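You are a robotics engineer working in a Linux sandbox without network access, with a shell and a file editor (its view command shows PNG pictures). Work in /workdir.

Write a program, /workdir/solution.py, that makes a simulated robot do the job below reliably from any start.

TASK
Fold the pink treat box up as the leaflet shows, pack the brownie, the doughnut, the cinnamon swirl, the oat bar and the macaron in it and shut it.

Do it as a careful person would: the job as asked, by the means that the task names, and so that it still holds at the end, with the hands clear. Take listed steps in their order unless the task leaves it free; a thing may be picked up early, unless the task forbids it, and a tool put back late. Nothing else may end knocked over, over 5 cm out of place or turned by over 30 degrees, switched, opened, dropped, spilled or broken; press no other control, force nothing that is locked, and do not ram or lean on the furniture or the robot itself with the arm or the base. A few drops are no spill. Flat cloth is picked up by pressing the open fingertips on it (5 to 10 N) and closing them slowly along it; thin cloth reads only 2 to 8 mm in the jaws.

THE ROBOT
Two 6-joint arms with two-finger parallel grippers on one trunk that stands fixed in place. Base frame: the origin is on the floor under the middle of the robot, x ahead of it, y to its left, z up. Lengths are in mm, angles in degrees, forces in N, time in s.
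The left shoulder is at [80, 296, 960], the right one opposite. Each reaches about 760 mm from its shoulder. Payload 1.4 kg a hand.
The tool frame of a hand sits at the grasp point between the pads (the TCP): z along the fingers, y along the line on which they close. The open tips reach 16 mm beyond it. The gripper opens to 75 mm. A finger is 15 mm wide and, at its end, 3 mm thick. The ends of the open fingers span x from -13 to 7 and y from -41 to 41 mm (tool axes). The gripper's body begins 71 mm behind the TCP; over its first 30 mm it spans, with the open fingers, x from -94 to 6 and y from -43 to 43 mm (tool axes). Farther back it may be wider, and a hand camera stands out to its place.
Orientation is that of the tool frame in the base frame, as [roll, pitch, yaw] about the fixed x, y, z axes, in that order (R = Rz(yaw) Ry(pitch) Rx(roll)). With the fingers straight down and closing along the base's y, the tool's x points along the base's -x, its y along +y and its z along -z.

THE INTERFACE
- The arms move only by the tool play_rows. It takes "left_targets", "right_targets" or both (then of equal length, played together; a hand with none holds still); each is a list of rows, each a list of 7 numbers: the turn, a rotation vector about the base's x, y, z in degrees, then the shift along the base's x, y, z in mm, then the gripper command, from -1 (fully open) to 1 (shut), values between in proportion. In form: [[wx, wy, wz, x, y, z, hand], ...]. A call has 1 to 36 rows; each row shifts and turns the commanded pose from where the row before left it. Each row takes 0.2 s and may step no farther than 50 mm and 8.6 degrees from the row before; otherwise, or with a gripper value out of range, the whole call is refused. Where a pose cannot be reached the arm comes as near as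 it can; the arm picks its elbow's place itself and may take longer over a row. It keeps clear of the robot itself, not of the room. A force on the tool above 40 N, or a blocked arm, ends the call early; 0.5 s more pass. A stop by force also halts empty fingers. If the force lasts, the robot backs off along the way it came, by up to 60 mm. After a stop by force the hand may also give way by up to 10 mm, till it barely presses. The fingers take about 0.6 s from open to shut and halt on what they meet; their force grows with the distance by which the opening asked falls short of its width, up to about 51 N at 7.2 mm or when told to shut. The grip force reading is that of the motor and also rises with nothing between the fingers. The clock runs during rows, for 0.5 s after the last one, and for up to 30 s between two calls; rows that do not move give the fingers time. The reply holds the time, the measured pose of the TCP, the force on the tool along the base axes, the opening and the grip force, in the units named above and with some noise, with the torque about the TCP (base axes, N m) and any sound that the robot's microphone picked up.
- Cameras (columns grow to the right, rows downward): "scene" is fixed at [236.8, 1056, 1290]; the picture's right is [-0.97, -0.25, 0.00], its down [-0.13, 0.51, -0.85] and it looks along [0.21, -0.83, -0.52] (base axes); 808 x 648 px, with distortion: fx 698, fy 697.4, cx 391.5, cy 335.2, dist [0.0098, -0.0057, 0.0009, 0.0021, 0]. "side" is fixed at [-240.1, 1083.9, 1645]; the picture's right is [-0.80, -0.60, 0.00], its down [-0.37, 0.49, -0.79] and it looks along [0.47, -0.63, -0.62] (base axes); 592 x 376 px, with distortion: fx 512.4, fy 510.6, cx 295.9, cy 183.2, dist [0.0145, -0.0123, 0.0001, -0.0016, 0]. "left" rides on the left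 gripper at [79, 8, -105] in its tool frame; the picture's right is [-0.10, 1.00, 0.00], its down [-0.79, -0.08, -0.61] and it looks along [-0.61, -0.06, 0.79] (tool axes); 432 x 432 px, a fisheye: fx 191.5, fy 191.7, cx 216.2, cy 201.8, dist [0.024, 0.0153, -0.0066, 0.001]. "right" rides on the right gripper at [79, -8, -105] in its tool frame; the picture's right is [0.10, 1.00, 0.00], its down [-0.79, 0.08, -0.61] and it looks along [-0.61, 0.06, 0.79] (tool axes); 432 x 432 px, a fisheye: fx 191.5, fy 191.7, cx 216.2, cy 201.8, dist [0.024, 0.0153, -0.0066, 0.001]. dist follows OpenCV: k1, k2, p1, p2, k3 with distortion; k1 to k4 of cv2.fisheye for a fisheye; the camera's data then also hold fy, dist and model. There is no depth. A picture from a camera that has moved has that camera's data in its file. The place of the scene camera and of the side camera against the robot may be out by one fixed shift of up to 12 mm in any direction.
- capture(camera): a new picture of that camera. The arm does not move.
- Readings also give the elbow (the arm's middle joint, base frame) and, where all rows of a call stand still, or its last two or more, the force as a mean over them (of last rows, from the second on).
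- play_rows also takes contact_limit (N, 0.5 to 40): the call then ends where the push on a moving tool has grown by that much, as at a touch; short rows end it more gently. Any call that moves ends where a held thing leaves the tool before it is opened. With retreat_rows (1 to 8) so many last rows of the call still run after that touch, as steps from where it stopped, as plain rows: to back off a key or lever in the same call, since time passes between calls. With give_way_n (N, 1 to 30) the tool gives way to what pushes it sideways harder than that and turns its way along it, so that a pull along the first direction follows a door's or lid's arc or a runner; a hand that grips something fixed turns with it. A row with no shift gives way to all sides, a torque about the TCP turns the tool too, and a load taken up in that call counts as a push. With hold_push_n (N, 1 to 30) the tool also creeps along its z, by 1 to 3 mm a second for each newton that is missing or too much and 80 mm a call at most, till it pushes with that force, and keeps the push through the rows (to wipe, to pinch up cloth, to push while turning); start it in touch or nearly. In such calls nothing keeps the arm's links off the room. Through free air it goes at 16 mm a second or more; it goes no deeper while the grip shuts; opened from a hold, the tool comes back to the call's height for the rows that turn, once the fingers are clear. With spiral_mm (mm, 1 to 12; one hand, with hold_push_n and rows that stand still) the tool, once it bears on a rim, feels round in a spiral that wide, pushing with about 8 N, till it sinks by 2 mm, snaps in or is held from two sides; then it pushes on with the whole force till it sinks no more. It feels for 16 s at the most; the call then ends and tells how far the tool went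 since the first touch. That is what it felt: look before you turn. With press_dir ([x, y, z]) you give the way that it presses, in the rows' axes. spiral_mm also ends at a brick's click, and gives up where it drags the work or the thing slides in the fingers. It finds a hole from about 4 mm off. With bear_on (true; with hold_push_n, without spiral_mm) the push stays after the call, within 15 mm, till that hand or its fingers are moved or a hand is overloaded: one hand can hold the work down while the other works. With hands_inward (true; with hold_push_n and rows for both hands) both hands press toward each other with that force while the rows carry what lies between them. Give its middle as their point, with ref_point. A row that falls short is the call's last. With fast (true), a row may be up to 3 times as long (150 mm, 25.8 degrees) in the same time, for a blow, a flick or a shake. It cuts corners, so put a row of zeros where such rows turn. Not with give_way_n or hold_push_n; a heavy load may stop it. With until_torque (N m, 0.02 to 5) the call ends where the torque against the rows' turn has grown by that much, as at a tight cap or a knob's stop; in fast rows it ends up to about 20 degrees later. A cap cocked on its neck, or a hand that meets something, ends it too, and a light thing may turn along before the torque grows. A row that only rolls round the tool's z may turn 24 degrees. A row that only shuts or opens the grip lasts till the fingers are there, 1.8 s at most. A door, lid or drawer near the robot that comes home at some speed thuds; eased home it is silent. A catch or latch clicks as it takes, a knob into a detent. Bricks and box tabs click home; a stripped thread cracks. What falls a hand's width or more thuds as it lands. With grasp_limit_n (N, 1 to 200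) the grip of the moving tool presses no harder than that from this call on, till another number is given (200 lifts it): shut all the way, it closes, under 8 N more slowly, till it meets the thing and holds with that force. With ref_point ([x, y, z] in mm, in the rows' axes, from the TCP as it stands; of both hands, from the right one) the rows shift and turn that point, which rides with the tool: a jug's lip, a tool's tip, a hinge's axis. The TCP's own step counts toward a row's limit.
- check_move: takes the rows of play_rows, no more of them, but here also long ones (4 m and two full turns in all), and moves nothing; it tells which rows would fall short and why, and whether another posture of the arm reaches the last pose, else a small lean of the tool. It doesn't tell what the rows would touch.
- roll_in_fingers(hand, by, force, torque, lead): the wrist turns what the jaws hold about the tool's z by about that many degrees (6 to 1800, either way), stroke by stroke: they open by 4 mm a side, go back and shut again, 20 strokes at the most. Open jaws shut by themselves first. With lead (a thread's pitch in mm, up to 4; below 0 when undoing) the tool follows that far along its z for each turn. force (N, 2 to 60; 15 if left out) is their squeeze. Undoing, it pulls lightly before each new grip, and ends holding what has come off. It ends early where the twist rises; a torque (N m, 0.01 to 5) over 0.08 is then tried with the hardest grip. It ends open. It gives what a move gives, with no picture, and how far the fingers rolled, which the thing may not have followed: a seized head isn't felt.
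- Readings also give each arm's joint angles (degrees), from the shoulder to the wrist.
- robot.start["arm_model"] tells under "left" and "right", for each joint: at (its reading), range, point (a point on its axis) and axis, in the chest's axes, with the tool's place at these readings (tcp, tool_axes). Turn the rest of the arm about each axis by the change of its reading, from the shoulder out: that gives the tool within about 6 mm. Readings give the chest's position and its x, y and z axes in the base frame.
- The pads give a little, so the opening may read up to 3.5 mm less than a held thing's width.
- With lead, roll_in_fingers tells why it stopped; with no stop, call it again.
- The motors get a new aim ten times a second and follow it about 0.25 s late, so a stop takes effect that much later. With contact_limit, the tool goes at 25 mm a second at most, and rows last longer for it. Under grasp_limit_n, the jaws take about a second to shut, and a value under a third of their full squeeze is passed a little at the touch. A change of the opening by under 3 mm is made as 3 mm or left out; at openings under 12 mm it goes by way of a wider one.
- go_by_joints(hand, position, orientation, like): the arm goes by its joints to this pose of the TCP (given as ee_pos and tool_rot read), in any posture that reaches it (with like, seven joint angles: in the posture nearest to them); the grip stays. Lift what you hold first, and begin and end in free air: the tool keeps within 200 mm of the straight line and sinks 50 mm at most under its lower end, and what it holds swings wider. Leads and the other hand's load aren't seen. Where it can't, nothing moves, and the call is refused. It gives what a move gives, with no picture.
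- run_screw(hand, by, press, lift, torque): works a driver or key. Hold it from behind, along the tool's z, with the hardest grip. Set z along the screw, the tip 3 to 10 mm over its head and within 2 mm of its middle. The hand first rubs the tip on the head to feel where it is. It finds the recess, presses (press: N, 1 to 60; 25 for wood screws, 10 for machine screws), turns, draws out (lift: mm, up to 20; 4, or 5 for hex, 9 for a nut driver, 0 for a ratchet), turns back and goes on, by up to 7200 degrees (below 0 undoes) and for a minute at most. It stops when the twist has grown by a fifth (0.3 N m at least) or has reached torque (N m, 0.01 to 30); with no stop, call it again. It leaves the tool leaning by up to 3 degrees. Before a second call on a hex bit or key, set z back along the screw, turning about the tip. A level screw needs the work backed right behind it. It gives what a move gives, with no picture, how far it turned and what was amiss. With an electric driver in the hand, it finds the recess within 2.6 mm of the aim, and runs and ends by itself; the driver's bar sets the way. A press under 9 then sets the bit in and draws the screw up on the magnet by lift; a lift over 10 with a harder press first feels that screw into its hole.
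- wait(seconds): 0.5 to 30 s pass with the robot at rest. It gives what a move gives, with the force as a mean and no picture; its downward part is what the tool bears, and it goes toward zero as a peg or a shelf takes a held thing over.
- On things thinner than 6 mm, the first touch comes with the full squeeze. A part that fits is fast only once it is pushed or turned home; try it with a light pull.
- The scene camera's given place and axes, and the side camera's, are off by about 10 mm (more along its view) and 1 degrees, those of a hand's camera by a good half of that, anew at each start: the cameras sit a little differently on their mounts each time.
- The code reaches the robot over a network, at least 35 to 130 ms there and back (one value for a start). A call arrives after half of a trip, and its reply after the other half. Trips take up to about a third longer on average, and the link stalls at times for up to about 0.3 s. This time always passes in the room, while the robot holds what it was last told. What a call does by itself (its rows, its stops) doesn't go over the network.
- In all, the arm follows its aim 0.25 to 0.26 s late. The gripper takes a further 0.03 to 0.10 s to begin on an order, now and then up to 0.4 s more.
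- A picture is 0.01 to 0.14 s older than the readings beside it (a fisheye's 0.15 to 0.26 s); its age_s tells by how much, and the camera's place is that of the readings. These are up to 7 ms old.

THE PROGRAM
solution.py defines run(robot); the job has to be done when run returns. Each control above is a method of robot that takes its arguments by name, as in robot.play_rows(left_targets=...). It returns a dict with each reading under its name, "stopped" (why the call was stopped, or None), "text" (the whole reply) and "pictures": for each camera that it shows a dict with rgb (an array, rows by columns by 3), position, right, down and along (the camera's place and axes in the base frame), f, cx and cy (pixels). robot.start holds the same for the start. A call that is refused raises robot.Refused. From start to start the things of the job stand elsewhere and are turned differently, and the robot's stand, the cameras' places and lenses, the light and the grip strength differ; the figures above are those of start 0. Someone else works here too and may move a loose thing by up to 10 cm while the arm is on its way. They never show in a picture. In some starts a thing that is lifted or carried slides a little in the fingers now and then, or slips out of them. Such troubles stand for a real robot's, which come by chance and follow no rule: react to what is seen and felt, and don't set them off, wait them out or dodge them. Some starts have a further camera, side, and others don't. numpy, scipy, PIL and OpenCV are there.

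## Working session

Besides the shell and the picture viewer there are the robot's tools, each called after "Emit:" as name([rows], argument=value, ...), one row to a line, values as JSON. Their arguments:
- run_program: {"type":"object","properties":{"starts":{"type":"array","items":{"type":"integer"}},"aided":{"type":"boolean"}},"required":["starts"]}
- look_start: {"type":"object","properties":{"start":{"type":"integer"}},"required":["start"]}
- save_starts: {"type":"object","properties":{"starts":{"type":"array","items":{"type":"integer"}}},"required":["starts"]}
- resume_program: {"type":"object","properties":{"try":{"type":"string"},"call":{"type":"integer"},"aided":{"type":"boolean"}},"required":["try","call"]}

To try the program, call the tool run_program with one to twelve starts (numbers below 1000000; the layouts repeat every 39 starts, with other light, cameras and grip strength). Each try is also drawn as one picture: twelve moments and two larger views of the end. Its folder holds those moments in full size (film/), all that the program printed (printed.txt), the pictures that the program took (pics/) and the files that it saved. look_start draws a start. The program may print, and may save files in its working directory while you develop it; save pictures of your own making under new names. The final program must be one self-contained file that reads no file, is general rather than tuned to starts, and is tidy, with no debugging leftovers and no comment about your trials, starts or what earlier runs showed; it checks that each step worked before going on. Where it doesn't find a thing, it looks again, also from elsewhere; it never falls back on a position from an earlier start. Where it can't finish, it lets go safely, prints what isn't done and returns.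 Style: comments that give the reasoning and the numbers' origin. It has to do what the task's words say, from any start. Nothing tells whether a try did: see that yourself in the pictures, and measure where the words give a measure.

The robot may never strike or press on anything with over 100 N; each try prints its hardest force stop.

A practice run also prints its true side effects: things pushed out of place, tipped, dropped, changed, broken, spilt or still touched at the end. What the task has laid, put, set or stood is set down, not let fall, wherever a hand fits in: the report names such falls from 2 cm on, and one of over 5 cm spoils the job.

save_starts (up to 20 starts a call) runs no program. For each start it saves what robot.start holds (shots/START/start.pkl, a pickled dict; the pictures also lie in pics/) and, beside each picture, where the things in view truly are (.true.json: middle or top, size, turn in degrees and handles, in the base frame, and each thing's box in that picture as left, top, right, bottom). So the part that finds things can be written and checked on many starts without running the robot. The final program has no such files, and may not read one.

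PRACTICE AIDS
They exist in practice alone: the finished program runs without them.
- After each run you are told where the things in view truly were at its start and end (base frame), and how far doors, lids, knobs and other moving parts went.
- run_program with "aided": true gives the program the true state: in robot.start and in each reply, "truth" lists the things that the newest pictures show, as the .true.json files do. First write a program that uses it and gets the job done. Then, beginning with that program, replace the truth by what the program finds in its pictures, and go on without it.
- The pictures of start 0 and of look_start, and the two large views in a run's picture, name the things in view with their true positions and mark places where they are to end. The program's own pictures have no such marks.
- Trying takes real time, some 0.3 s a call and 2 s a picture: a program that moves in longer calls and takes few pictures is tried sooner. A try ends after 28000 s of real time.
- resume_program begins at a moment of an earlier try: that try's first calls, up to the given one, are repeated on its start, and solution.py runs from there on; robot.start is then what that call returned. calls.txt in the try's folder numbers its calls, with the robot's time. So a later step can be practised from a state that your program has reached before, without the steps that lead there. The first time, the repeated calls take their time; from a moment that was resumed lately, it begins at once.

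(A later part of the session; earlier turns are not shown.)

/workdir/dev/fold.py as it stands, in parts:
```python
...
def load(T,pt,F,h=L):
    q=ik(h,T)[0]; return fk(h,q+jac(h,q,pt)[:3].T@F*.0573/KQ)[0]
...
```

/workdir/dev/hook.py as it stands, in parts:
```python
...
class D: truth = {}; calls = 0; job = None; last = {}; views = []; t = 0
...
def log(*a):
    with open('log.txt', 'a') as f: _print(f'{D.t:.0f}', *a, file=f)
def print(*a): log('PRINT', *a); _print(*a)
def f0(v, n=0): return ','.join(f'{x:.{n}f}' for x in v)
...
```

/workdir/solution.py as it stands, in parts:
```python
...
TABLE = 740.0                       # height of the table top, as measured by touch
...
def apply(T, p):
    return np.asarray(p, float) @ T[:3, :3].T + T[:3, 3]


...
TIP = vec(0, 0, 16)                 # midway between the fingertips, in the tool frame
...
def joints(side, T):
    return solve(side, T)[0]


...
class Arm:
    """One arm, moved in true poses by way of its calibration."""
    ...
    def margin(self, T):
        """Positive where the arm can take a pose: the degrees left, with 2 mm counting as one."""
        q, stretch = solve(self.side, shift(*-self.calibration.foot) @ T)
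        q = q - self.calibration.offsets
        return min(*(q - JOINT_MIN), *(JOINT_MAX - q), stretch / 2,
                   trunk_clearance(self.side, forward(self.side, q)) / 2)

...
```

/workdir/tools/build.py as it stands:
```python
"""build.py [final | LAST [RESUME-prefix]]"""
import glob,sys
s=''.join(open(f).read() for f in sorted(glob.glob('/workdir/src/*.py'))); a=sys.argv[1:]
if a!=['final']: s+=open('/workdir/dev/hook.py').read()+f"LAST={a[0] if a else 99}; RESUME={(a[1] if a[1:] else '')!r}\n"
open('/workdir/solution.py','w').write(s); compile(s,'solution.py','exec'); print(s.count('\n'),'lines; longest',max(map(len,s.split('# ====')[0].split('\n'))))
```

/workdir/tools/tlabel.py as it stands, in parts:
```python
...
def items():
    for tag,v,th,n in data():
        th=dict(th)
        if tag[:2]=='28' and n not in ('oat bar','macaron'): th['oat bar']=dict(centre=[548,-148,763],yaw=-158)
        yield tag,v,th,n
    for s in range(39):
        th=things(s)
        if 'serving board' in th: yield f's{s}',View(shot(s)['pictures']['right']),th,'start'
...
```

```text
truly, parts that move: pink treat box front wall turns from 90 (shut) to 0 (open) degrees: -0 at the start, -0.1 to 90.9 on the way, 89.5 at the end; pink treat box wall top turns from 90 (shut) to 0 (open) degrees: -0 at the start, -0.1 to 92.5 on the way, 88.3 at the end; pink treat box inner wall turns from 90 (shut) to 0 (open) degrees: -0 at the start, -0 to 125.6 on the way, 90.9 at the end; pink treat box left front ear turns from 90 (shut) to 0 (open) degrees: -0 at the start, -0.6 to 153.6 on the way, 89.6 at the end; pink treat box left side turns from 90 (shut) to 0 (open) degrees: 0 at the start, 0 to 134.7 on the way, 89.5 at the end; pink treat box right front ear turns from 90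 (shut) to 0 (open) degrees: -0 at the start, -0.6 to 154.1 on the way, 89.6 at the end; pink treat box right side turns from 90 (shut) to 0 (open) degrees: 0 at the start, 0 to 134.7 on the way, 89.6 at the end; pink treat box back wall turns from 90 (shut) to 0 (open) degrees: -0 at the start, -0.6 to 90.5 on the way, 87.7 at the end
pack treat 3 of 5: right arm: stopped in row 5 (right hand): the held thing left the tool; the commanded pose is now the measured one
The doughnut lies in the box, but not in its place.
The box is folded, packed and shut.

start 258: the program ran to its end; ended at 1309 s after 777 calls; force stops 0; side effects: none; picture: runs/132_start258/film.png
truly, at the start (base frame, mm): pink treat box middle [351.0, 296.0, 741.0], turned 15.0 degrees; brownie middle [264.0, -6.0, 766.0], turned -85.0 degrees; pink treat box inside top [351.0, 297.0, 743.0], turned 15.0 degrees; doughnut middle [348.0, -5.0, 763.0], turned -89.0 degrees; cinnamon swirl middle [434.0, -4.0, 763.0], turned -49.0 degrees; oat bar middle [288.0, -109.0, 763.0], turned -2.0 degrees; macaron middle [408.0, -107.0, 764.0], turned -89.0 degrees; pink treat box left side middle [232.0, 263.0, 741.0], turned to 0.0 degrees (shut 90.0, open 0.0); pink treat box front wall middle [379.0, 194.0, 741.0], turned to -0.0 degrees (shut 90.0, open 0.0); pink treat box left front ear middle [260.0, 162.0, 741.0], turned to -0.0 degrees (shut 90.0, open 0.0); pink treat box wall top middle [387.0, 165.0, 741.0], turned to -0.0 degrees (shut 90.0, open 0.0); pink treat box inner wall middle [395.0, 136.0, 741.0], turned to -0.0 degrees (shut 90.0, open 0.0); pink treat box back wall middle [323.0, 398.0, 741.0], turned to -0.0 degrees (shut 90.0, open 0.0); pink treat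 box left back ear middle [205.0, 365.0, 741.0], turned to 0.0 degrees (shut 90.0, open 0.0); pink treat box right side middle [470.0, 328.0, 741.0], turned to 0.0 degrees (shut 90.0, open 0.0); pink treat box right front ear middle [497.0, 227.0, 741.0], turned to -0.0 degrees (shut 90.0, open 0.0)
truly, at the end (base frame, mm): pink treat box middle [404.0, 121.0, 741.0], turned -3.0 degrees; brownie middle [356.0, 107.0, 757.0], turned -92.0 degrees; pink treat box inside top [404.0, 123.0, 743.0], turned -3.0 degrees; doughnut middle [356.0, 164.0, 754.0], turned -89.0 degrees; cinnamon swirl middle [458.0, 159.0, 754.0], turned -172.0 degrees; oat bar middle [435.0, 103.0, 754.0], turned -4.0 degrees; macaron middle [408.0, 170.0, 755.0], turned -18.0 degrees; pink treat box left back ear middle [341.0, 201.0, 768.0], turned to 89.5 degrees (shut 90.0, open 0.0); pink treat box back wall middle [408.0, 201.0, 768.0], turned to 87.7 degrees (shut 90.0, open 0.0); pink treat box right back ear middle [475.0, 194.0, 768.0], turned to 89.5 degrees (shut 90.0, open 0.0); pink treat box lid middle [404.0, 128.0, 793.0], turned to 93.5 degrees (shut 90.0, open 0.0); pink treat box left lid wing middle [314.0, 130.0, 772.0], turned to 95.1 degrees (shut 90.0, open 0.0); pink treat box left side middle [307.0, 126.0, 768.0], turned to 89.5 degrees (shut 90.0, open 0.0); serving board middle [348.0, -60.0, 746.0], turned -89.0 degrees; pink treat box right lid wing middle [493.0, 121.0, 773.0], turned to 99.2 degrees (shut 90.0, open 0.0); pink treat box right side middle [501.0, 116.0, 768.0], turned to 89.5 degrees (shut 90.0, open 0.0)
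truly, parts that move: pink treat box left side turns from 90 (shut) to 0 (open) degrees: 0 at the start, 0 to 134.4 on the way, 89.5 at the end; pink treat box front wall turns from 90 (shut) to 0 (open) degrees: -0 at the start, -0.1 to 90.6 on the way, 89.5 at the end; pink treat box left front ear turns from 90 (shut) to 0 (open) degrees: -0 at the start, -0.4 to 149.7 on the way, 89.6 at the end; pink treat box wall top turns from 90 (shut) to 0 (open) degrees: -0 at the start, -0.2 to 89.2 on the way, 87.7 at the end; pink treat box inner wall turns from 90 (shut) to 0 (open) degrees: -0 at the start, -0 to 125.8 on the way, 91.5 at the end; pink treat box back wall turns from 90 (shut) to 0 (open) degrees: -0 at the start, -1.1 to 90.5 on the way, 87.7 at the end; pink treat box left back ear turns from 90 (shut) to 0 (open) degrees: 0 at the start, -0.4 to 151.9 on the way, 89.5 at the end; pink treat box right side turns from 90 (shut) to 0 (open) degrees: 0 at the start, 0 to 135.8 on the way, 89.5 at the end
The box is folded, packed and shut.

start 259: the program ran to its end; ended at 1398 s after 848 calls; force stops 0; side effects: none; picture: runs/132_start259/film.png
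truly, at the start (base frame, mm): pink treat box middle [336.0, 146.0, 741.0], turned 11.0 degrees; brownie middle [253.0, -134.0, 766.0], turned -80.0 degrees; pink treat box inside top [336.0, 148.0, 743.0], turned 11.0 degrees; doughnut middle [337.0, -125.0, 763.0], turned -84.0 degrees; cinnamon swirl middle [422.0, -116.0, 763.0], turned -44.0 degrees; oat bar middle [287.0, -234.0, 763.0], turned 3.0 degrees; macaron middle [406.0, -221.0, 764.0], turned -84.0 degrees; pink treat box left side middle [215.0, 122.0, 741.0], turned to 0.0 degrees (shut 90.0, open 0.0); pink treat box left front ear middle [236.0, 19.0, 741.0], turned to -0.0 degrees (shut 90.0, open 0.0); pink treat box front wall middle [357.0, 42.0, 741.0], turned to -0.0 degrees (shut 90.0, open 0.0); serving board middle [341.0, -180.0, 746.0], turned -84.0 degrees; pink treat box wall top middle [362.0, 13.0, 741.0], turned to -0.0 degrees (shut 90.0, open 0.0); pink treat box inner wall middle [368.0, -16.0, 741.0], turned to -0.0 degrees (shut 90.0, open 0.0); pink treat box left back ear middle [195.0, 226.0, 741.0], turned to 0.0 degrees (shut 90.0, open 0.0); pink treat box back wall middle [316.0, 250.0, 741.0], turned to -0.0 degrees (shut 90.0, open 0.0); pink treat box right side middle [457.0, 170.0, 741.0], turned to 0.0 degrees (shut 90.0, open 0.0)
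truly, at the end (base frame, mm): pink treat box middle [397.0, 72.0, 741.0], turned -1.0 degrees; brownie middle [346.0, 52.0, 757.0], turned -2.0 degrees; pink treat box inside top [397.0, 74.0, 743.0], turned -1.0 degrees; doughnut middle [346.0, 115.0, 754.0], turned -82.0 degrees; cinnamon swirl middle [450.0, 113.0, 754.0], turned -43.0 degrees; oat bar middle [426.0, 46.0, 754.0], turned -3.0 degrees; macaron middle [396.0, 123.0, 755.0], turned -55.0 degrees; serving board middle [341.0, -180.0, 746.0], turned -84.0 degrees; pink treat box left back ear middle [331.0, 149.0, 768.0], turned to 89.5 degrees (shut 90.0, open 0.0); pink treat box back wall middle [398.0, 152.0, 768.0], turned to 88.6 degrees (shut 90.0, open 0.0); pink treat box right back ear middle [466.0, 146.0, 768.0], turned to 89.5 degrees (shut 90.0, open 0.0); pink treat box lid middle [397.0, 78.0, 793.0], turned to 92.6 degrees (shut 90.0, open 0.0); pink treat box left lid wing middle [307.0, 77.0, 773.0], turned to 95.8 degrees (shut 90.0, open 0.0); pink treat box left side middle [300.0, 74.0, 768.0], turned to 89.4 degrees (shut 90.0, open 0.0); box leaflet middle [664.0, 214.0, 873.0], turned -86.0 degrees; red t-shirt middle [423.0, 790.0, 742.0], its own corners (two of the hem, then the upper outer ends) [[188.0, 628.0, 742.0], [194.0, 960.0, 742.0], [542.0, 1040.0, 743.0], [533.0, 536.0, 743.0]], the middle of its top edge [626.0, 787.0, 742.0], 100% lying open
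truly, parts that move: pink treat box left side turns from 90 (shut) to 0 (open) degrees: 0 at the start, 0 to 133.9 on the way, 89.4 at the end; pink treat box left front ear turns from 90 (shut) to 0 (open) degrees: -0 at the start, -0.1 to 154.3 on the way, 89.6 at the end; pink treat box front wall turns from 90 (shut) to 0 (open) degrees: -0 at the start, -0.1 to 90.6 on the way, 89.5 at the end; pink treat box wall top turns from 90 (shut) to 0 (open) degrees: -0 at the start, -0 to 91.4 on the way, 88.1 at the end; pink treat box inner wall turns from 90 (shut) to 0 (open) degrees: -0 at the start, -0 to 125.6 on the way, 91.2 at the end; pink treat box left back ear turns from 90 (shut) to 0 (open) degrees: 0 at the start, -0.3 to 150.3 on the way, 89.5 at the end; pink treat box back wall turns from 90 (shut) to 0 (open) degrees: -0 at the start, -0.6 to 90.5 on the way, 88.6 at the end; pink treat box right side turns from 90 (shut) to 0 (open) degrees: 0 at the start, 0 to 135 on the way, 89.4 at the end
pack treat 4 of 5: the oat bar is not between the fingers
The box is folded, packed and shut.

start 260: the program ran to its end; ended at 1300 s after 792 calls; force stops 0; side effects: none; picture: runs/132_start260/film.png
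truly, at the start (base frame, mm): pink treat box middle [437.0, 150.0, 741.0], turned -21.0 degrees; brownie middle [376.0, -142.0, 766.0], turned -89.0 degrees; pink treat box inside top [438.0, 152.0, 743.0], turned -21.0 degrees; doughnut middle [460.0, -146.0, 763.0], turned -93.0 degrees; cinnamon swirl middle [546.0, -150.0, 763.0], turned -53.0 degrees; oat bar middle [394.0, -246.0, 763.0], turned -6.0 degrees; macaron middle [514.0, -252.0, 764.0], turned -93.0 degrees; serving board middle [456.0, -201.0, 746.0], turned -93.0 degrees; pink treat box left front ear middle [285.0, 96.0, 741.0], turned to -0.0 degrees (shut 90.0, open 0.0); pink treat box left side middle [322.0, 194.0, 741.0], turned to 0.0 degrees (shut 90.0, open 0.0); pink treat box front wall middle [399.0, 51.0, 741.0], turned to -0.0 degrees (shut 90.0, open 0.0); pink treat box wall top middle [389.0, 23.0, 741.0], turned to -0.0 degrees (shut 90.0, open 0.0); pink treat box inner wall middle [378.0, -4.0, 741.0], turned to -0.0 degrees (shut 90.0, open 0.0); pink treat box left back ear middle [360.0, 292.0, 741.0], turned to 0.0 degrees (shut 90.0, open 0.0); pink treat box back wall middle [475.0, 249.0, 741.0], turned to -0.0 degrees (shut 90.0, open 0.0); pink treat box right front ear middle [514.0, 8.0, 741.0], turned to -0.0 degrees (shut 90.0, open 0.0)
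truly, at the end (base frame, mm): pink treat box middle [407.0, 79.0, 741.0], turned -3.0 degrees; brownie middle [360.0, 65.0, 757.0], turned -3.0 degrees; pink treat box inside top [407.0, 81.0, 743.0], turned -3.0 degrees; doughnut middle [358.0, 124.0, 754.0], turned -92.0 degrees; cinnamon swirl middle [466.0, 119.0, 754.0], turned -54.0 degrees; oat bar middle [440.0, 56.0, 754.0], turned -4.0 degrees; macaron middle [408.0, 128.0, 755.0], turned -5.0 degrees; serving board middle [456.0, -201.0, 746.0], turned -93.0 degrees; pink treat box left back ear middle [344.0, 158.0, 768.0], turned to 89.5 degrees (shut 90.0, open 0.0); pink treat box back wall middle [411.0, 159.0, 768.0], turned to 87.7 degrees (shut 90.0, open 0.0); pink treat box right back ear middle [478.0, 152.0, 768.0], turned to 89.5 degrees (shut 90.0, open 0.0); pink treat box lid middle [408.0, 86.0, 793.0], turned to 93.5 degrees (shut 90.0, open 0.0); pink treat box left lid wing middle [318.0, 88.0, 773.0], turned to 98.2 degrees (shut 90.0, open 0.0); pink treat box left side middle [311.0, 84.0, 768.0], turned to 89.5 degrees (shut 90.0, open 0.0); pink treat box right lid wing middle [496.0, 79.0, 773.0], turned to 98.5 degrees (shut 90.0, open 0.0); pink treat box right side middle [504.0, 75.0, 768.0], turned to 89.5 degrees (shut 90.0, open 0.0)
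truly, parts that move: pink treat box left front ear turns from 90 (shut) to 0 (open) degrees: -0 at the start, -0.1 to 153 on the way, 89.6 at the end; pink treat box left side turns from 90 (shut) to 0 (open) degrees: 0 at the start, 0 to 134.3 on the way, 89.5 at the end; pink treat box front wall turns from 90 (shut) to 0 (open) degrees: -0 at the start, -0.1 to 90.6 on the way, 89.5 at the end; pink treat box wall top turns from 90 (shut) to 0 (open) degrees: -0 at the start, -0.1 to 91.1 on the way, 88.2 at the end; pink treat box inner wall turns from 90 (shut) to 0 (open) degrees: -0 at the start, -0 to 126.3 on the way, 91 at the end; pink treat box left back ear turns from 90 (shut) to 0 (open) degrees: 0 at the start, -0.8 to 152.9 on the way, 89.5 at the end; pink treat box back wall turns from 90 (shut) to 0 (open) degrees: -0 at the start, -0.9 to 90.5 on the way, 87.7 at the end; pink treat box right front ear turns from 90 (shut) to 0 (open) degrees: -0 at the start, -1 to 153.8 on the way, 89.6 at the end
The box is folded, packed and shut.

start 261: the program ran to its end; ended at 1283 s after 801 calls; force stops 2, the hardest at 40 N; side effects: none; picture: runs/132_start261/film.png
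truly, at the start (base frame, mm): pink treat box middle [365.0, 169.0, 741.0], turned -7.0 degrees; brownie middle [251.0, -78.0, 766.0], turned -93.0 degrees; pink treat box inside top [365.0, 171.0, 743.0], turned -7.0 degrees; doughnut middle [335.0, -88.0, 763.0], turned -97.0 degrees; cinnamon swirl middle [420.0, -98.0, 763.0], turned -57.0 degrees; oat bar middle [262.0, -183.0, 763.0], turned -10.0 degrees; macaron middle [381.0, -197.0, 764.0], turned -97.0 degrees; serving board middle [327.0, -142.0, 746.0], turned -97.0 degrees; pink treat box front wall middle [352.0, 64.0, 741.0], turned to -0.0 degrees (shut 90.0, open 0.0); pink treat box back wall middle [377.0, 274.0, 741.0], turned to -0.0 degrees (shut 90.0, open 0.0); pink treat box left side middle [243.0, 183.0, 741.0], turned to 0.0 degrees (shut 90.0, open 0.0); pink treat box right side middle [487.0, 154.0, 741.0], turned to 0.0 degrees (shut 90.0, open 0.0); pink treat box wall top middle [349.0, 34.0, 741.0], turned to -0.0 degrees (shut 90.0, open 0.0); pink treat box left front ear middle [230.0, 79.0, 741.0], turned to -0.0 degrees (shut 90.0, open 0.0); pink treat box right front ear middle [475.0, 50.0, 741.0], turned to -0.0 degrees (shut 90.0, open 0.0); pink treat box inner wall middle [345.0, 5.0, 741.0], turned to -0.0 degrees (shut 90.0, open 0.0)
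truly, at the end (base frame, mm): pink treat box middle [397.0, 91.0, 741.0], turned -2.0 degrees; brownie middle [347.0, 73.0, 757.0], turned -2.0 degrees; pink treat box inside top [397.0, 93.0, 743.0], turned -2.0 degrees; doughnut middle [344.0, 134.0, 754.0], turned -81.0 degrees; cinnamon swirl middle [450.0, 128.0, 754.0], turned -58.0 degrees; oat bar middle [426.0, 69.0, 754.0], turned -3.0 degrees; macaron middle [398.0, 138.0, 755.0], turned -9.0 degrees; serving board middle [327.0, -142.0, 746.0], turned -97.0 degrees; pink treat box left back ear middle [332.0, 169.0, 768.0], turned to 89.5 degrees (shut 90.0, open 0.0); pink treat box back wall middle [400.0, 171.0, 768.0], turned to 87.9 degrees (shut 90.0, open 0.0); pink treat box right back ear middle [467.0, 165.0, 768.0], turned to 89.5 degrees (shut 90.0, open 0.0); pink treat box lid middle [397.0, 98.0, 794.0], turned to 92.7 degrees (shut 90.0, open 0.0); pink treat box left lid wing middle [308.0, 97.0, 773.0], turned to 97.2 degrees (shut 90.0, open 0.0); pink treat box left side middle [300.0, 94.0, 768.0], turned to 89.4 degrees (shut 90.0, open 0.0); pink treat box right lid wing middle [486.0, 92.0, 774.0], turned to 99.1 degrees (shut 90.0, open 0.0); pink treat box right side middle [494.0, 88.0, 768.0], turned to 89.7 degrees (shut 90.0, open 0.0)
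truly, parts that move: pink treat box front wall turns from 90 (shut) to 0 (open) degrees: -0 at the start, -0.1 to 90.7 on the way, 89.5 at the end; pink treat box back wall turns from 90 (shut) to 0 (open) degrees: -0 at the start, -1.3 to 90.5 on the way, 87.9 at the end; pink treat box left side turns from 90 (shut) to 0 (open) degrees: 0 at the start, 0 to 134.3 on the way, 89.4 at the end; pink treat box right side turns from 90 (shut) to 0 (open) degrees: 0 at the start, 0 to 135.3 on the way, 89.7 at the end; pink treat box wall top turns from 90 (shut) to 0 (open) degrees: -0 at the start, -0.1 to 89.8 on the way, 88.2 at the end; pink treat box left front ear turns from 90 (shut) to 0 (open) degrees: -0 at the start, -0.2 to 154.5 on the way, 89.6 at the end; pink treat box right front ear turns from 90 (shut) to 0 (open) degrees: -0 at the start, -1.3 to 153.8 on the way, 89.6 at the end; pink treat box inner wall turns from 90 (shut) to 0 (open) degrees: -0 at the start, -0 to 124.7 on the way, 91 at the end
The box is folded, packed and shut.

start 262: the program ran to its end; ended at 1339 s after 843 calls; force stops 1, the hardest at 40 N; side effects: none; picture: runs/132_start262/film.png
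truly, at the start (base frame, mm): pink treat box middle [431.0, 120.0, 741.0], turned -28.0 degrees; brownie middle [613.0, -231.0, 766.0], turned 119.0 degrees; pink treat box inside top [432.0, 121.0, 743.0], turned -28.0 degrees; doughnut middle [537.0, -267.0, 763.0], turned 115.0 degrees; cinnamon swirl middle [460.0, -304.0, 763.0], turned 155.0 degrees; oat bar middle [548.0, -148.0, 763.0], turned -158.0 degrees; macaron middle [440.0, -199.0, 764.0], turned 115.0 degrees; serving board middle [515.0, -217.0, 746.0], turned 115.0 degrees; pink treat box left front ear middle [273.0, 85.0, 741.0], turned to -0.0 degrees (shut 90.0, open 0.0); pink treat box wall top middle [367.0, 0.0, 741.0], turned to -0.0 degrees (shut 90.0, open 0.0); pink treat box inner wall middle [353.0, -26.0, 741.0], turned to -0.0 degrees (shut 90.0, open 0.0); pink treat box front wall middle [381.0, 26.0, 741.0], turned to -0.0 degrees (shut 90.0, open 0.0); pink treat box left side middle [322.0, 178.0, 741.0], turned to 0.0 degrees (shut 90.0, open 0.0); pink treat box right front ear middle [490.0, -31.0, 741.0], turned to -0.0 degrees (shut 90.0, open 0.0); pink treat box left back ear middle [372.0, 270.0, 741.0], turned to 0.0 degrees (shut 90.0, open 0.0); pink treat box right side middle [540.0, 62.0, 741.0], turned to 0.0 degrees (shut 90.0, open 0.0)
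truly, at the end (base frame, mm): pink treat box middle [383.0, 90.0, 741.0], turned -1.0 degrees; brownie middle [334.0, 74.0, 757.0], turned 179.0 degrees; pink treat box inside top [383.0, 92.0, 743.0], turned -1.0 degrees; doughnut middle [331.0, 132.0, 754.0], turned 116.0 degrees; cinnamon swirl middle [439.0, 128.0, 754.0], turned 157.0 degrees; oat bar middle [418.0, 71.0, 754.0], turned 179.0 degrees; macaron middle [380.0, 137.0, 755.0], turned -155.0 degrees; pink treat box left back ear middle [316.0, 167.0, 768.0], turned to 89.5 degrees (shut 90.0, open 0.0); pink treat box back wall middle [384.0, 170.0, 768.0], turned to 87.7 degrees (shut 90.0, open 0.0); serving board middle [515.0, -217.0, 746.0], turned 115.0 degrees; pink treat box right back ear middle [451.0, 165.0, 768.0], turned to 89.5 degrees (shut 90.0, open 0.0); pink treat box lid middle [383.0, 97.0, 793.0], turned to 93.5 degrees (shut 90.0, open 0.0); pink treat box left lid wing middle [292.0, 96.0, 773.0], turned to 94.5 degrees (shut 90.0, open 0.0); pink treat box left side middle [286.0, 92.0, 768.0], turned to 89.5 degrees (shut 90.0, open 0.0); red t-shirt middle [523.0, 740.0, 742.0], its own corners (two of the hem, then the upper outer ends) [[289.0, 577.0, 742.0], [294.0, 910.0, 742.0], [642.0, 990.0, 743.0], [634.0, 485.0, 743.0]], the middle of its top edge [726.0, 736.0, 742.0], 100% lying open; pink treat box right lid wing middle [473.0, 93.0, 773.0], turned to 94.0 degrees (shut 90.0, open 0.0)
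truly, parts that move: pink treat box left front ear turns from 90 (shut) to 0 (open) degrees: -0 at the start, -1.2 to 153.6 on the way, 89.6 at the end; pink treat box wall top turns from 90 (shut) to 0 (open) degrees: -0 at the start, -0.1 to 92.7 on the way, 88.6 at the end; pink treat box inner wall turns from 90 (shut) to 0 (open) degrees: -0 at the start, -0 to 125.1 on the way, 90.7 at the end; pink treat box front wall turns from 90 (shut) to 0 (open) degrees: -0 at the start, -0.1 to 91.6 on the way, 89.5 at the end; pink treat box left side turns from 90 (shut) to 0 (open) degrees: 0 at the start, 0 to 135.1 on the way, 89.5 at the end; pink treat box right front ear turns from 90 (shut) to 0 (open) degrees: -0 at the start, -1.1 to 151.7 on the way, 89.6 at the end; pink treat box left back ear turns from 90 (shut) to 0 (open) degrees: 0 at the start, -1.2 to 151.2 on the way, 89.5 at the end; pink treat box right side turns from 90 (shut) to 0 (open) degrees: 0 at the start, 0 to 135.1 on the way, 89.6 at the end
pack treat 5 of 5: right arm: stopped in row 10 (right hand): the held thing left the tool; the commanded pose is now the measured one
The box is folded, packed and shut.

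start 264: the program ran to its end; ended at 1286 s after 800 calls; force stops 0; side effects: none; picture: runs/132_start264/film.png
truly, at the start (base frame, mm): pink treat box middle [471.0, 225.0, 741.0], turned -14.0 degrees; brownie middle [594.0, -189.0, 766.0], turned 99.0 degrees; pink treat box inside top [471.0, 226.0, 743.0], turned -14.0 degrees; doughnut middle [510.0, -197.0, 763.0], turned 95.0 degrees; cinnamon swirl middle [425.0, -204.0, 763.0], turned 135.0 degrees; oat bar middle [562.0, -88.0, 763.0], turned -178.0 degrees; macaron middle [442.0, -99.0, 764.0], turned 95.0 degrees; pink treat box left front ear middle [326.0, 152.0, 741.0], turned to -0.0 degrees (shut 90.0, open 0.0); pink treat box wall top middle [438.0, 93.0, 741.0], turned to -0.0 degrees (shut 90.0, open 0.0); pink treat box front wall middle [445.0, 122.0, 741.0], turned to -0.0 degrees (shut 90.0, open 0.0); pink treat box inner wall middle [431.0, 64.0, 741.0], turned to -0.0 degrees (shut 90.0, open 0.0); pink treat box left side middle [351.0, 254.0, 741.0], turned to 0.0 degrees (shut 90.0, open 0.0); serving board middle [506.0, -142.0, 746.0], turned 95.0 degrees; pink treat box left back ear middle [377.0, 356.0, 741.0], turned to 0.0 degrees (shut 90.0, open 0.0); pink treat box right front ear middle [564.0, 93.0, 741.0], turned to -0.0 degrees (shut 90.0, open 0.0); pink treat box back wall middle [496.0, 327.0, 741.0], turned to -0.0 degrees (shut 90.0, open 0.0)
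truly, at the end (base frame, mm): pink treat box middle [411.0, 89.0, 741.0], turned -3.0 degrees; brownie middle [363.0, 76.0, 757.0], turned 178.0 degrees; pink treat box inside top [411.0, 91.0, 743.0], turned -3.0 degrees; doughnut middle [360.0, 133.0, 754.0], turned 95.0 degrees; cinnamon swirl middle [461.0, 126.0, 754.0], turned 148.0 degrees; oat bar middle [441.0, 67.0, 754.0], turned 177.0 degrees; macaron middle [411.0, 135.0, 755.0], turned 171.0 degrees; pink treat box left back ear middle [348.0, 168.0, 768.0], turned to 89.5 degrees (shut 90.0, open 0.0); pink treat box back wall middle [415.0, 169.0, 768.0], turned to 87.7 degrees (shut 90.0, open 0.0); pink treat box right back ear middle [482.0, 162.0, 768.0], turned to 89.5 degrees (shut 90.0, open 0.0); serving board middle [506.0, -142.0, 746.0], turned 95.0 degrees; pink treat box lid middle [412.0, 96.0, 793.0], turned to 93.8 degrees (shut 90.0, open 0.0); pink treat box left lid wing middle [321.0, 98.0, 772.0], turned to 95.1 degrees (shut 90.0, open 0.0); pink treat box left side middle [315.0, 94.0, 768.0], turned to 89.5 degrees (shut 90.0, open 0.0); pink treat box right lid wing middle [504.0, 89.0, 772.0], turned to 88.9 degrees (shut 90.0, open 0.0); pink treat box right side middle [508.0, 85.0, 768.0], turned to 89.6 degrees (shut 90.0, open 0.0)
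truly, parts that move: pink treat box left front ear turns from 90 (shut) to 0 (open) degrees: -0 at the start, -1 to 151.2 on the way, 89.6 at the end; pink treat box wall top turns from 90 (shut) to 0 (open) degrees: -0 at the start, -0.1 to 91.4 on the way, 86.8 at the end; pink treat box front wall turns from 90 (shut) to 0 (open) degrees: -0 at the start, -0.1 to 90.8 on the way, 89.5 at the end; pink treat box inner wall turns from 90 (shut) to 0 (open) degrees: -0 at the start, -0 to 125.3 on the way, 92.4 at the end; pink treat box left side turns from 90 (shut) to 0 (open) degrees: 0 at the start, 0 to 135 on the way, 89.5 at the end; pink treat box left back ear turns from 90 (shut) to 0 (open) degrees: 0 at the start, -1 to 154.4 on the way, 89.5 at the end; pink treat box right front ear turns from 90 (shut) to 0 (open) degrees: -0 at the start, -1.3 to 153.1 on the way, 89.6 at the end; pink treat box back wall turns from 90 (shut) to 0 (open) degrees: -0 at the start, -1.2 to 90.5 on the way, 87.7 at the end
The box is folded, packed and shut.
```

View /workdir/runs/132_start255/film.png

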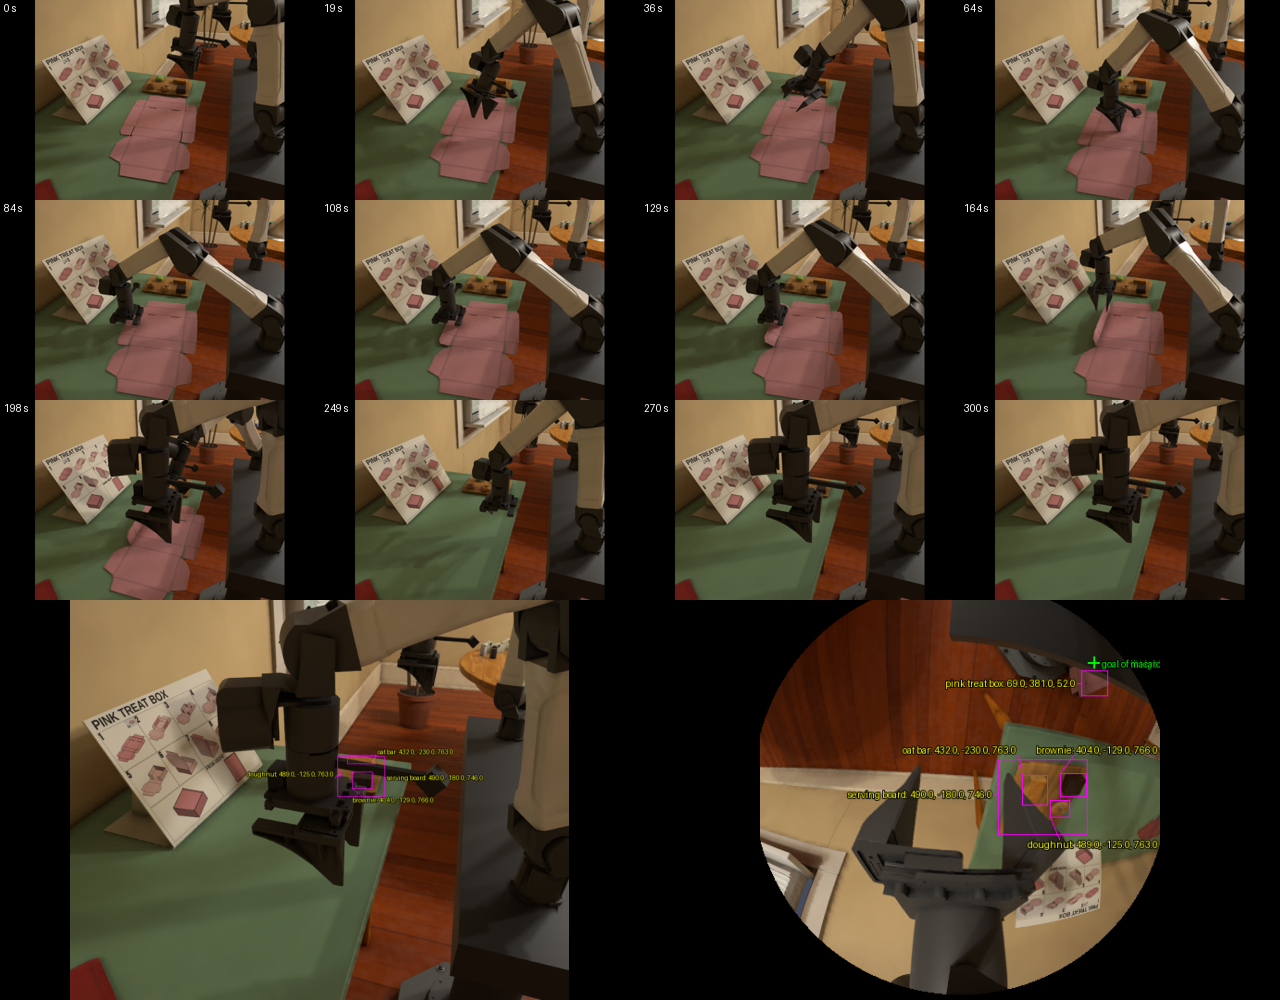

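```bash
cd /workdir; sed -n 95,202p runs/132_start255/calls.txt | cut -c1-70 | awk '{printf "%s | ", $0} NR%2==0{print ""}'; ls runs/132_start255/pics | tail -42 | tr '\n' ' '
```

```text
95 151.8 s wait | 96 151.9 s capture | 
97 154.5 s play_rows | 98 160.2 s play_rows | 
99 161.1 s go_by_joints | 100 162.2 s wait | 
101 162.3 s capture | 102 163.9 s play_rows | 
103 165.0 s wait | 104 165.1 s capture | 
105 166.9 s play_rows | 106 167.9 s play_rows | 
107 168.7 s play_rows | 108 172.0 s play_rows | 
109 173.6 s play_rows | 110 174.7 s wait | 
111 174.8 s capture | 112 179.0 s play_rows | 
113 179.8 s go_by_joints | 114 184.1 s play_rows | 
115 185.2 s wait | 116 185.4 s capture | 
117 187.9 s play_rows | 118 189.0 s wait | 
119 189.1 s capture | 120 191.8 s play_rows | 
121 193.0 s wait | 122 193.2 s capture | 
123 197.7 s play_rows | 124 198.8 s wait | 
125 199.0 s capture | 126 201.9 s play_rows | 
127 203.0 s wait | 128 203.2 s capture | 
129 207.7 s play_rows | 130 208.8 s wait | 
131 208.9 s capture | 132 212.2 s play_rows | 
133 213.4 s wait | 134 213.6 s capture | 
135 215.9 s play_rows | 136 217.0 s wait | 
137 217.3 s capture | 138 224.3 s play_rows | 
139 228.8 s play_rows | 140 229.9 s wait | 
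141 230.1 s capture | 142 231.6 s play_rows | 
143 232.7 s wait | 144 232.8 s capture | 
145 235.0 s play_rows | 146 235.8 s play_rows | 
147 236.6 s play_rows | 148 240.0 s play_rows | 
149 242.0 s play_rows | 150 243.2 s wait | 
151 243.3 s capture | 152 247.1 s play_rows | 
153 248.2 s wait | 154 248.3 s capture | 
155 248.6 s capture | 156 248.8 s capture | 
157 251.1 s play_rows | 158 252.4 s play_rows | 
159 254.2 s play_rows | 160 255.5 s play_rows | 
161 257.0 s play_rows | 162 261.2 s play_rows | 
163 262.4 s wait | 164 262.5 s capture | 
165 262.7 s capture | 166 262.9 s capture | 
167 264.8 s play_rows | 168 266.1 s play_rows | 
169 267.5 s play_rows | 170 269.0 s play_rows | 
171 270.1 s wait | 172 270.3 s capture | 
173 270.4 s capture | 174 270.6 s capture | 
175 272.4 s play_rows | 176 273.7 s play_rows | 
177 275.2 s play_rows | 178 276.7 s play_rows | 
179 277.8 s wait | 180 277.9 s capture | 
181 278.1 s capture | 182 278.2 s capture | 
183 280.1 s play_rows | 184 281.3 s play_rows | 
185 282.8 s play_rows | 186 284.2 s play_rows | 
187 285.4 s wait | 188 285.5 s capture | 
189 285.6 s capture | 190 285.8 s capture | 
191 287.6 s play_rows | 192 289.0 s play_rows | 
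193 290.4 s play_rows | 194 291.9 s play_rows | 
195 293.1 s wait | 196 293.2 s capture | 
197 293.4 s capture | 198 293.6 s capture | 
199 295.4 s play_rows | 200 296.7 s play_rows | 
201 298.1 s play_rows | 202 299.6 s play_rows | 
169_left.json 169_left.png 172_left.json 172_left.png 180_left.json 180_left.png 183_left.json 183_left.png 184_scene.json 184_scene.png 185_side.json 185_side.png 194_left.json 194_left.png 195_scene.json 195_scene.png 196_side.json 196_side.png 202_left.json 202_left.png 203_scene.json 203_scene.png 204_side.json 204_side.png 210_left.json 210_left.png 211_scene.json 211_scene.png 212_side.json 212_side.png 218_left.json 218_left.png 219_scene.json 219_scene.png 220_side.json 220_side.png 226_left.json 226_left.png 227_scene.json 227_scene.png 228_side.json 228_side.png 
```

```bash
cd /workdir; python3 tools/pics.py '132_start255:165,175,217,230,233,243,248.3,248.6,248.8' >/dev/null; cat src/6_fold.py | sed -n 1,175p
```

```text
# ------------------------------------------------------------------------- folding a flap

PAD = vec(-3, 0, 16)                # the middle of the fingers' ends, which span x = -13 to 7
ONE_LAYER = (1.2, 5)                # bounds of the opening with card in the jaws; it reads 2.4


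class Hinge:
    """Poses for one arm in the upright plane across a hinge of the box.

    u runs outward from the hinge and z up from the table.  The jaws close along u.  lean swings
    the fingers outward in that plane; cant swings them sideways, which only serves the reach.
    The hand's way round and its cant are chosen so that the given (lean, u, z) are in reach."""

    def __init__(self, box, arm, point, leaves, needed, cants=(0,)):
        self.box, self.arm, self.frame = box, arm, planar(*point, leaves)

        def ease(choice):
            self.way_round, self.cant = choice
            return min(8, *(arm.margin(self.at(*n)) for n in needed)) - abs(self.cant) / 10

        self.ease = ease(max(itertools.product((1, -1), cants), key=ease))

    def inner(self, gap):
        """The tip of the finger on the box's side, in the tool frame."""
        return TIP + EY * self.way_round * (gap / 2 + 1)

    def outer(self, gap):
        return TIP - EY * self.way_round * gap / 2

    def at(self, lean, u, z, point=TIP, press=0.0, pull=0.0):
        """The pose with that point of the tool at (u, z), pressing down and pulling inward."""
        R = turn(EY, -lean) @ turn(EX, self.cant) @ hanging(90 * self.way_round)
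        frame = self.box.pose @ self.frame
        # The links bend by 0.2 mm per newton, which the joints do not show.
        T = frame @ tool_at(R, (u, 0, z - 0.2 * press), point)
        force = frame[:3, :3] @ (-pull, 0, -press)
        return loaded(self.arm.side, T, force, point) if press or pull else T

    def where(self, point):
        """(u, z) of a point of the tool."""
        return apply(inv(self.box.pose @ self.frame) @ self.arm.now, point)[::2]

    def approach(self, lean, u, z, point, opening, height=80):
        self.box.approach(self.arm, lambda: self.at(lean, u, z, point), opening, height)


class Flap(Hinge):
    """A panel that lies on the table, and the hand that folds it up."""

    # Where on its hinge each flap is worked, and how wide it is there.
    SPOTS = {"right side": (96.5, 0, 53.5), "left side": (-96.5, 0, 53.5),
             "inner wall": (-20, -139, 51.5), "flap": (0, 280, 44),
             "right wing": (92, 215, 45), "left wing": (-92, 215, 45)}

    def __init__(self, box, arm, name):
        self.name, (*point, self.width) = name, self.SPOTS[name]
        super().__init__(box, arm, point, PANELS[name][2],
                         [(-6, 25, 25), (46, 15, 22), (47, -25, 25), (0, 0, 45)])

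    @property
    def angle(self):
        return self.box.angles[self.name]

    @property
    def edge(self):
        return apply(self.frame, (self.width, 0, 0))

    def expect(self, angle, low, high):
        self.box.expect({self.name: (angle, low, high)})

    def stroke(self, top, squeeze, height):
        """Bend the flap up by about top degrees; tells whether its edge was held to the end.

        One fingertip pins the card just inside the hinge, the other pad bites on the flap's cut
        edge, and the hand rolls over the pinning tip."""
        arm, width, gap = self.arm, self.width, self.width + 10
        outer = self.outer(gap)
        self.approach(-6, width + 5, 25, outer, gap, height)
        while top > 32 and arm.margin(self.at(top, -15, CARD, self.inner(width))) < 3:
            top -= 1
        arm.follow([(self.at(-6, width + u, z, outer), gap)
                    for u, z in ((5, 4), (5, -0.7), (-6, -0.7))], pace=6)
        # That has nudged the blank along, so its edge is now known to lie at the fingertip.
        nudged = shift(min(0, self.where(outer)[0] - width + 0.5), 0, 0)
        self.box.pose = self.box.pose @ self.frame @ nudged @ inv(self.frame)
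        press = 3
        for pull in (2, 5, 6):
            press = arm.trim(press, 27)
            arm.move(self.at(-3.5, width - 1, 0, outer, press, pull), pace=6)
        u = self.where(self.inner(gap))[0]
        arm.move(self.at(-2.5, u + 3, CARD, self.inner(gap - 3), press, 6), gap - 25, rows=3,
                 twirl=2, squeeze=squeeze)
        pin = self.inner(arm.gap)
        u = self.where(pin)[0]
        for leans in np.array_split(np.arange(0, top + 1, 2.3), top // 15):
            press = arm.trim(press, 26 if leans[0] < 30 else 19)
            arm.follow([(self.at(lean, u, CARD, pin, press, 6), gap - 25) for lean in leans],
                       twirl=5)
        held, gap = arm.reading("gripper_force") > 6, arm.gap
        u, z = self.where(self.inner(gap))
        z = max(CARD, z)
        arm.follow([(self.at(top, u, z, self.inner(gap), 4), gap + 3)]
                   + [(self.at(top, u - back, z + up, self.inner(gap + wider), press), gap + wider)
                      for wider, back, up, press in ((8, 0, 0, 2), (14, 0, 1, 0), (20, 3, 5, 0),
                                                     (20, 5, 12, 0))], pace=12)
        return held

    def lift(self):
        """Raise the flap's edge far enough for a finger to get behind it."""
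        height = 80
        for _ in range(6):
            fresh = self.angle < 5          # an unbroken crease lets the edge slip early anyway
            try:
                held = self.stroke(*((32, 15) if fresh else (46, 20)), height) and not fresh
                height = 30
            except Stopped as why:
                if "force" not in str(why):
                    raise
                self.arm.withdraw()
                held, height = False, 80
            self.expect(28 if held else 14, 5, 40)
            self.box.look(self.arm)
            if not fresh and self.angle > (16 if held else 22):
                return
        raise Stopped(f"the {self.name} does not come up")

    def pinch(self):
        """Shut the jaws on the raised flap while rising, which levers it upright."""
        arm, width, angle = self.arm, self.width, self.angle
        edge_u, edge_z = width * polar(angle) + (0, CARD / 2)
        depth = min(24, edge_z - 5)                 # how far up the outer pad the edge lies
        gap, z = max(30, edge_u + 14), edge_z - depth
        self.approach(0, edge_u + 7, edge_z + 2 if angle < 40 else width + 12, self.outer(gap), gap,
                      25 if angle < 40 else 80)
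        self.expect(max(angle, 45), 0, 95)
        arm.move(self.at(0, edge_u + 7, z, self.outer(gap)))
        angles = np.arange(angle, 91)
        spans = (depth * cos(angles) + CARD) / sin(angles)  # the jaws' opening at each angle
        way = []
        for span in np.r_[np.arange(spans[0], 6, -4), CARD]:
            a = np.interp(-span, -spans, angles)
            # At first the hinge is pressed on the table, whose friction helps the edge to bite.
            u, z = width * polar(a) + (CARD / 2, np.interp(a, (35, 65), (-1.5, 2.5)) - depth)
            way += [(self.at(0, u, z, self.outer(span)), span - 4 if span > 15 else 0)] * 2
        arm.follow(way[:1] * 2, pace=4, squeeze=25)
        arm.follow(way, pace=8)
        arm.check_grip(self.name, *ONE_LAYER)

    def overfold(self, top, seconds):
        """Turn the held flap about its hinge to top degrees, let the crease set, and let go."""
        arm, hinge = self.arm, TIP + EZ * (self.where(TIP)[1] - CARD)
        u = self.where(hinge)[0]
        arm.follow([(self.at(lean, u, CARD / 2, hinge), 0) for lean in np.linspace(0, top - 90, 9)])
        arm.check_grip(self.name, *ONE_LAYER)
        if seconds:
            arm.link.wait(seconds)
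        arm.follow([(self.at(lean, u, 2, hinge), 0) for lean in np.linspace(top - 90, -3, 8)]
                   + [(self.at(-3, u, z, hinge), 40) for z in (2, 2, 45)], twirl=8.3, squeeze=200)
        # A crease keeps 0.51 of its greatest angle, and 0.59 if that was held for 6 s.
        self.expect(top * (0.51 + 0.033 * seconds ** 0.5), 20, 95)
        self.box.look(arm)

    def flatten(self, top):
        """Press the standing flap far over: one finger pins its parent, the other one pushes."""
        arm, width, start, press = self.arm, self.width, self.angle, 16
        pin = self.inner(OPEN)
        self.approach(0, -42, width + 15, pin, OPEN, width + 15)
        arm.follow([(self.at(1, -42, 8, pin), OPEN)]
                   + [(self.at(2, -42, CARD, pin, k * press), OPEN) for k in (0, 0.4, 0.7, 1)],
                   pace=12)
        u = self.where(pin)[0]

        def pushing(angle):
            touch = 22 * polar(angle) + CARD / 2 * polar(angle - 90) - (u, CARD / 2)
```

View /workdir/out/a.png

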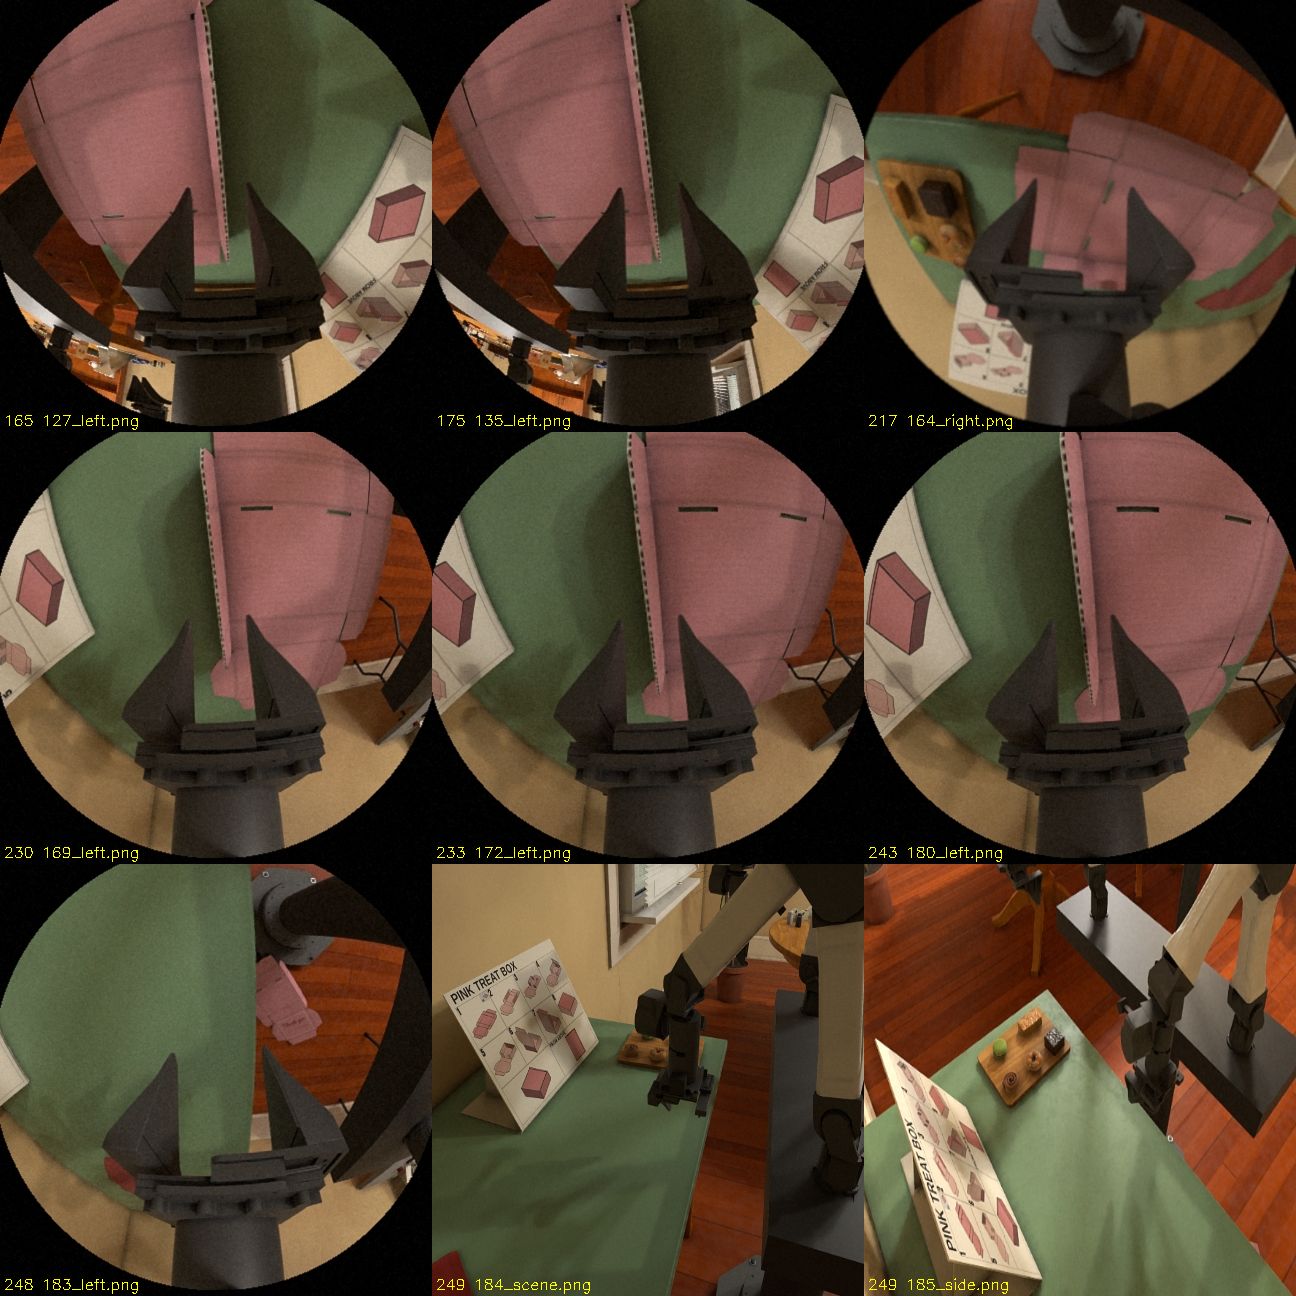

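```bash
cd /workdir; python3 - <<'E'
import json,numpy as np
for n in ('169_left','172_left','180_left','183_left'):
    d=json.load(open(f'runs/132_start255/pics/{n}.json')); print(n,{k:np.round(v,2).tolist() for k,v in d.items() if k in('position','along','right','down')})
E
python3 tools/build.py 4; cat >> solution.py <<'E'
_fol3 = Arm.follow
def _follow(self, way, *a, **kw):
    if 240 < D.t < 246:
        for T, o in way: log('   way', f0(apply(T, TIP) - (0, 0, TABLE)), 'z', f0(T[:3, 2], 2), 'x', f0(T[:3, 0], 2), f'{o:.0f} m{self.margin(T):.0f}', f0(joints(self.side, T)))
    return _fol3(self, way, *a, **kw)
Arm.follow = _follow
E
```

```text
169_left {'position': [510.0, 110.2, 980.0], 'right': [-1.0, 0.06, 0.07], 'down': [0.09, 0.81, 0.58], 'along': [-0.02, 0.58, -0.81]}
172_left {'position': [509.5, 109.9, 934.5], 'right': [-1.0, 0.06, 0.06], 'down': [0.09, 0.81, 0.58], 'along': [-0.02, 0.58, -0.81]}
180_left {'position': [572.0, 110.2, 917.6], 'right': [-1.0, 0.07, 0.06], 'down': [0.09, 0.81, 0.58], 'along': [-0.01, 0.58, -0.82]}
183_left {'position': [343.6, 106.6, 944.5], 'right': [-1.0, 0.06, 0.07], 'down': [0.09, 0.81, 0.58], 'along': [-0.02, 0.58, -0.81]}
2337 lines; longest 103
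```

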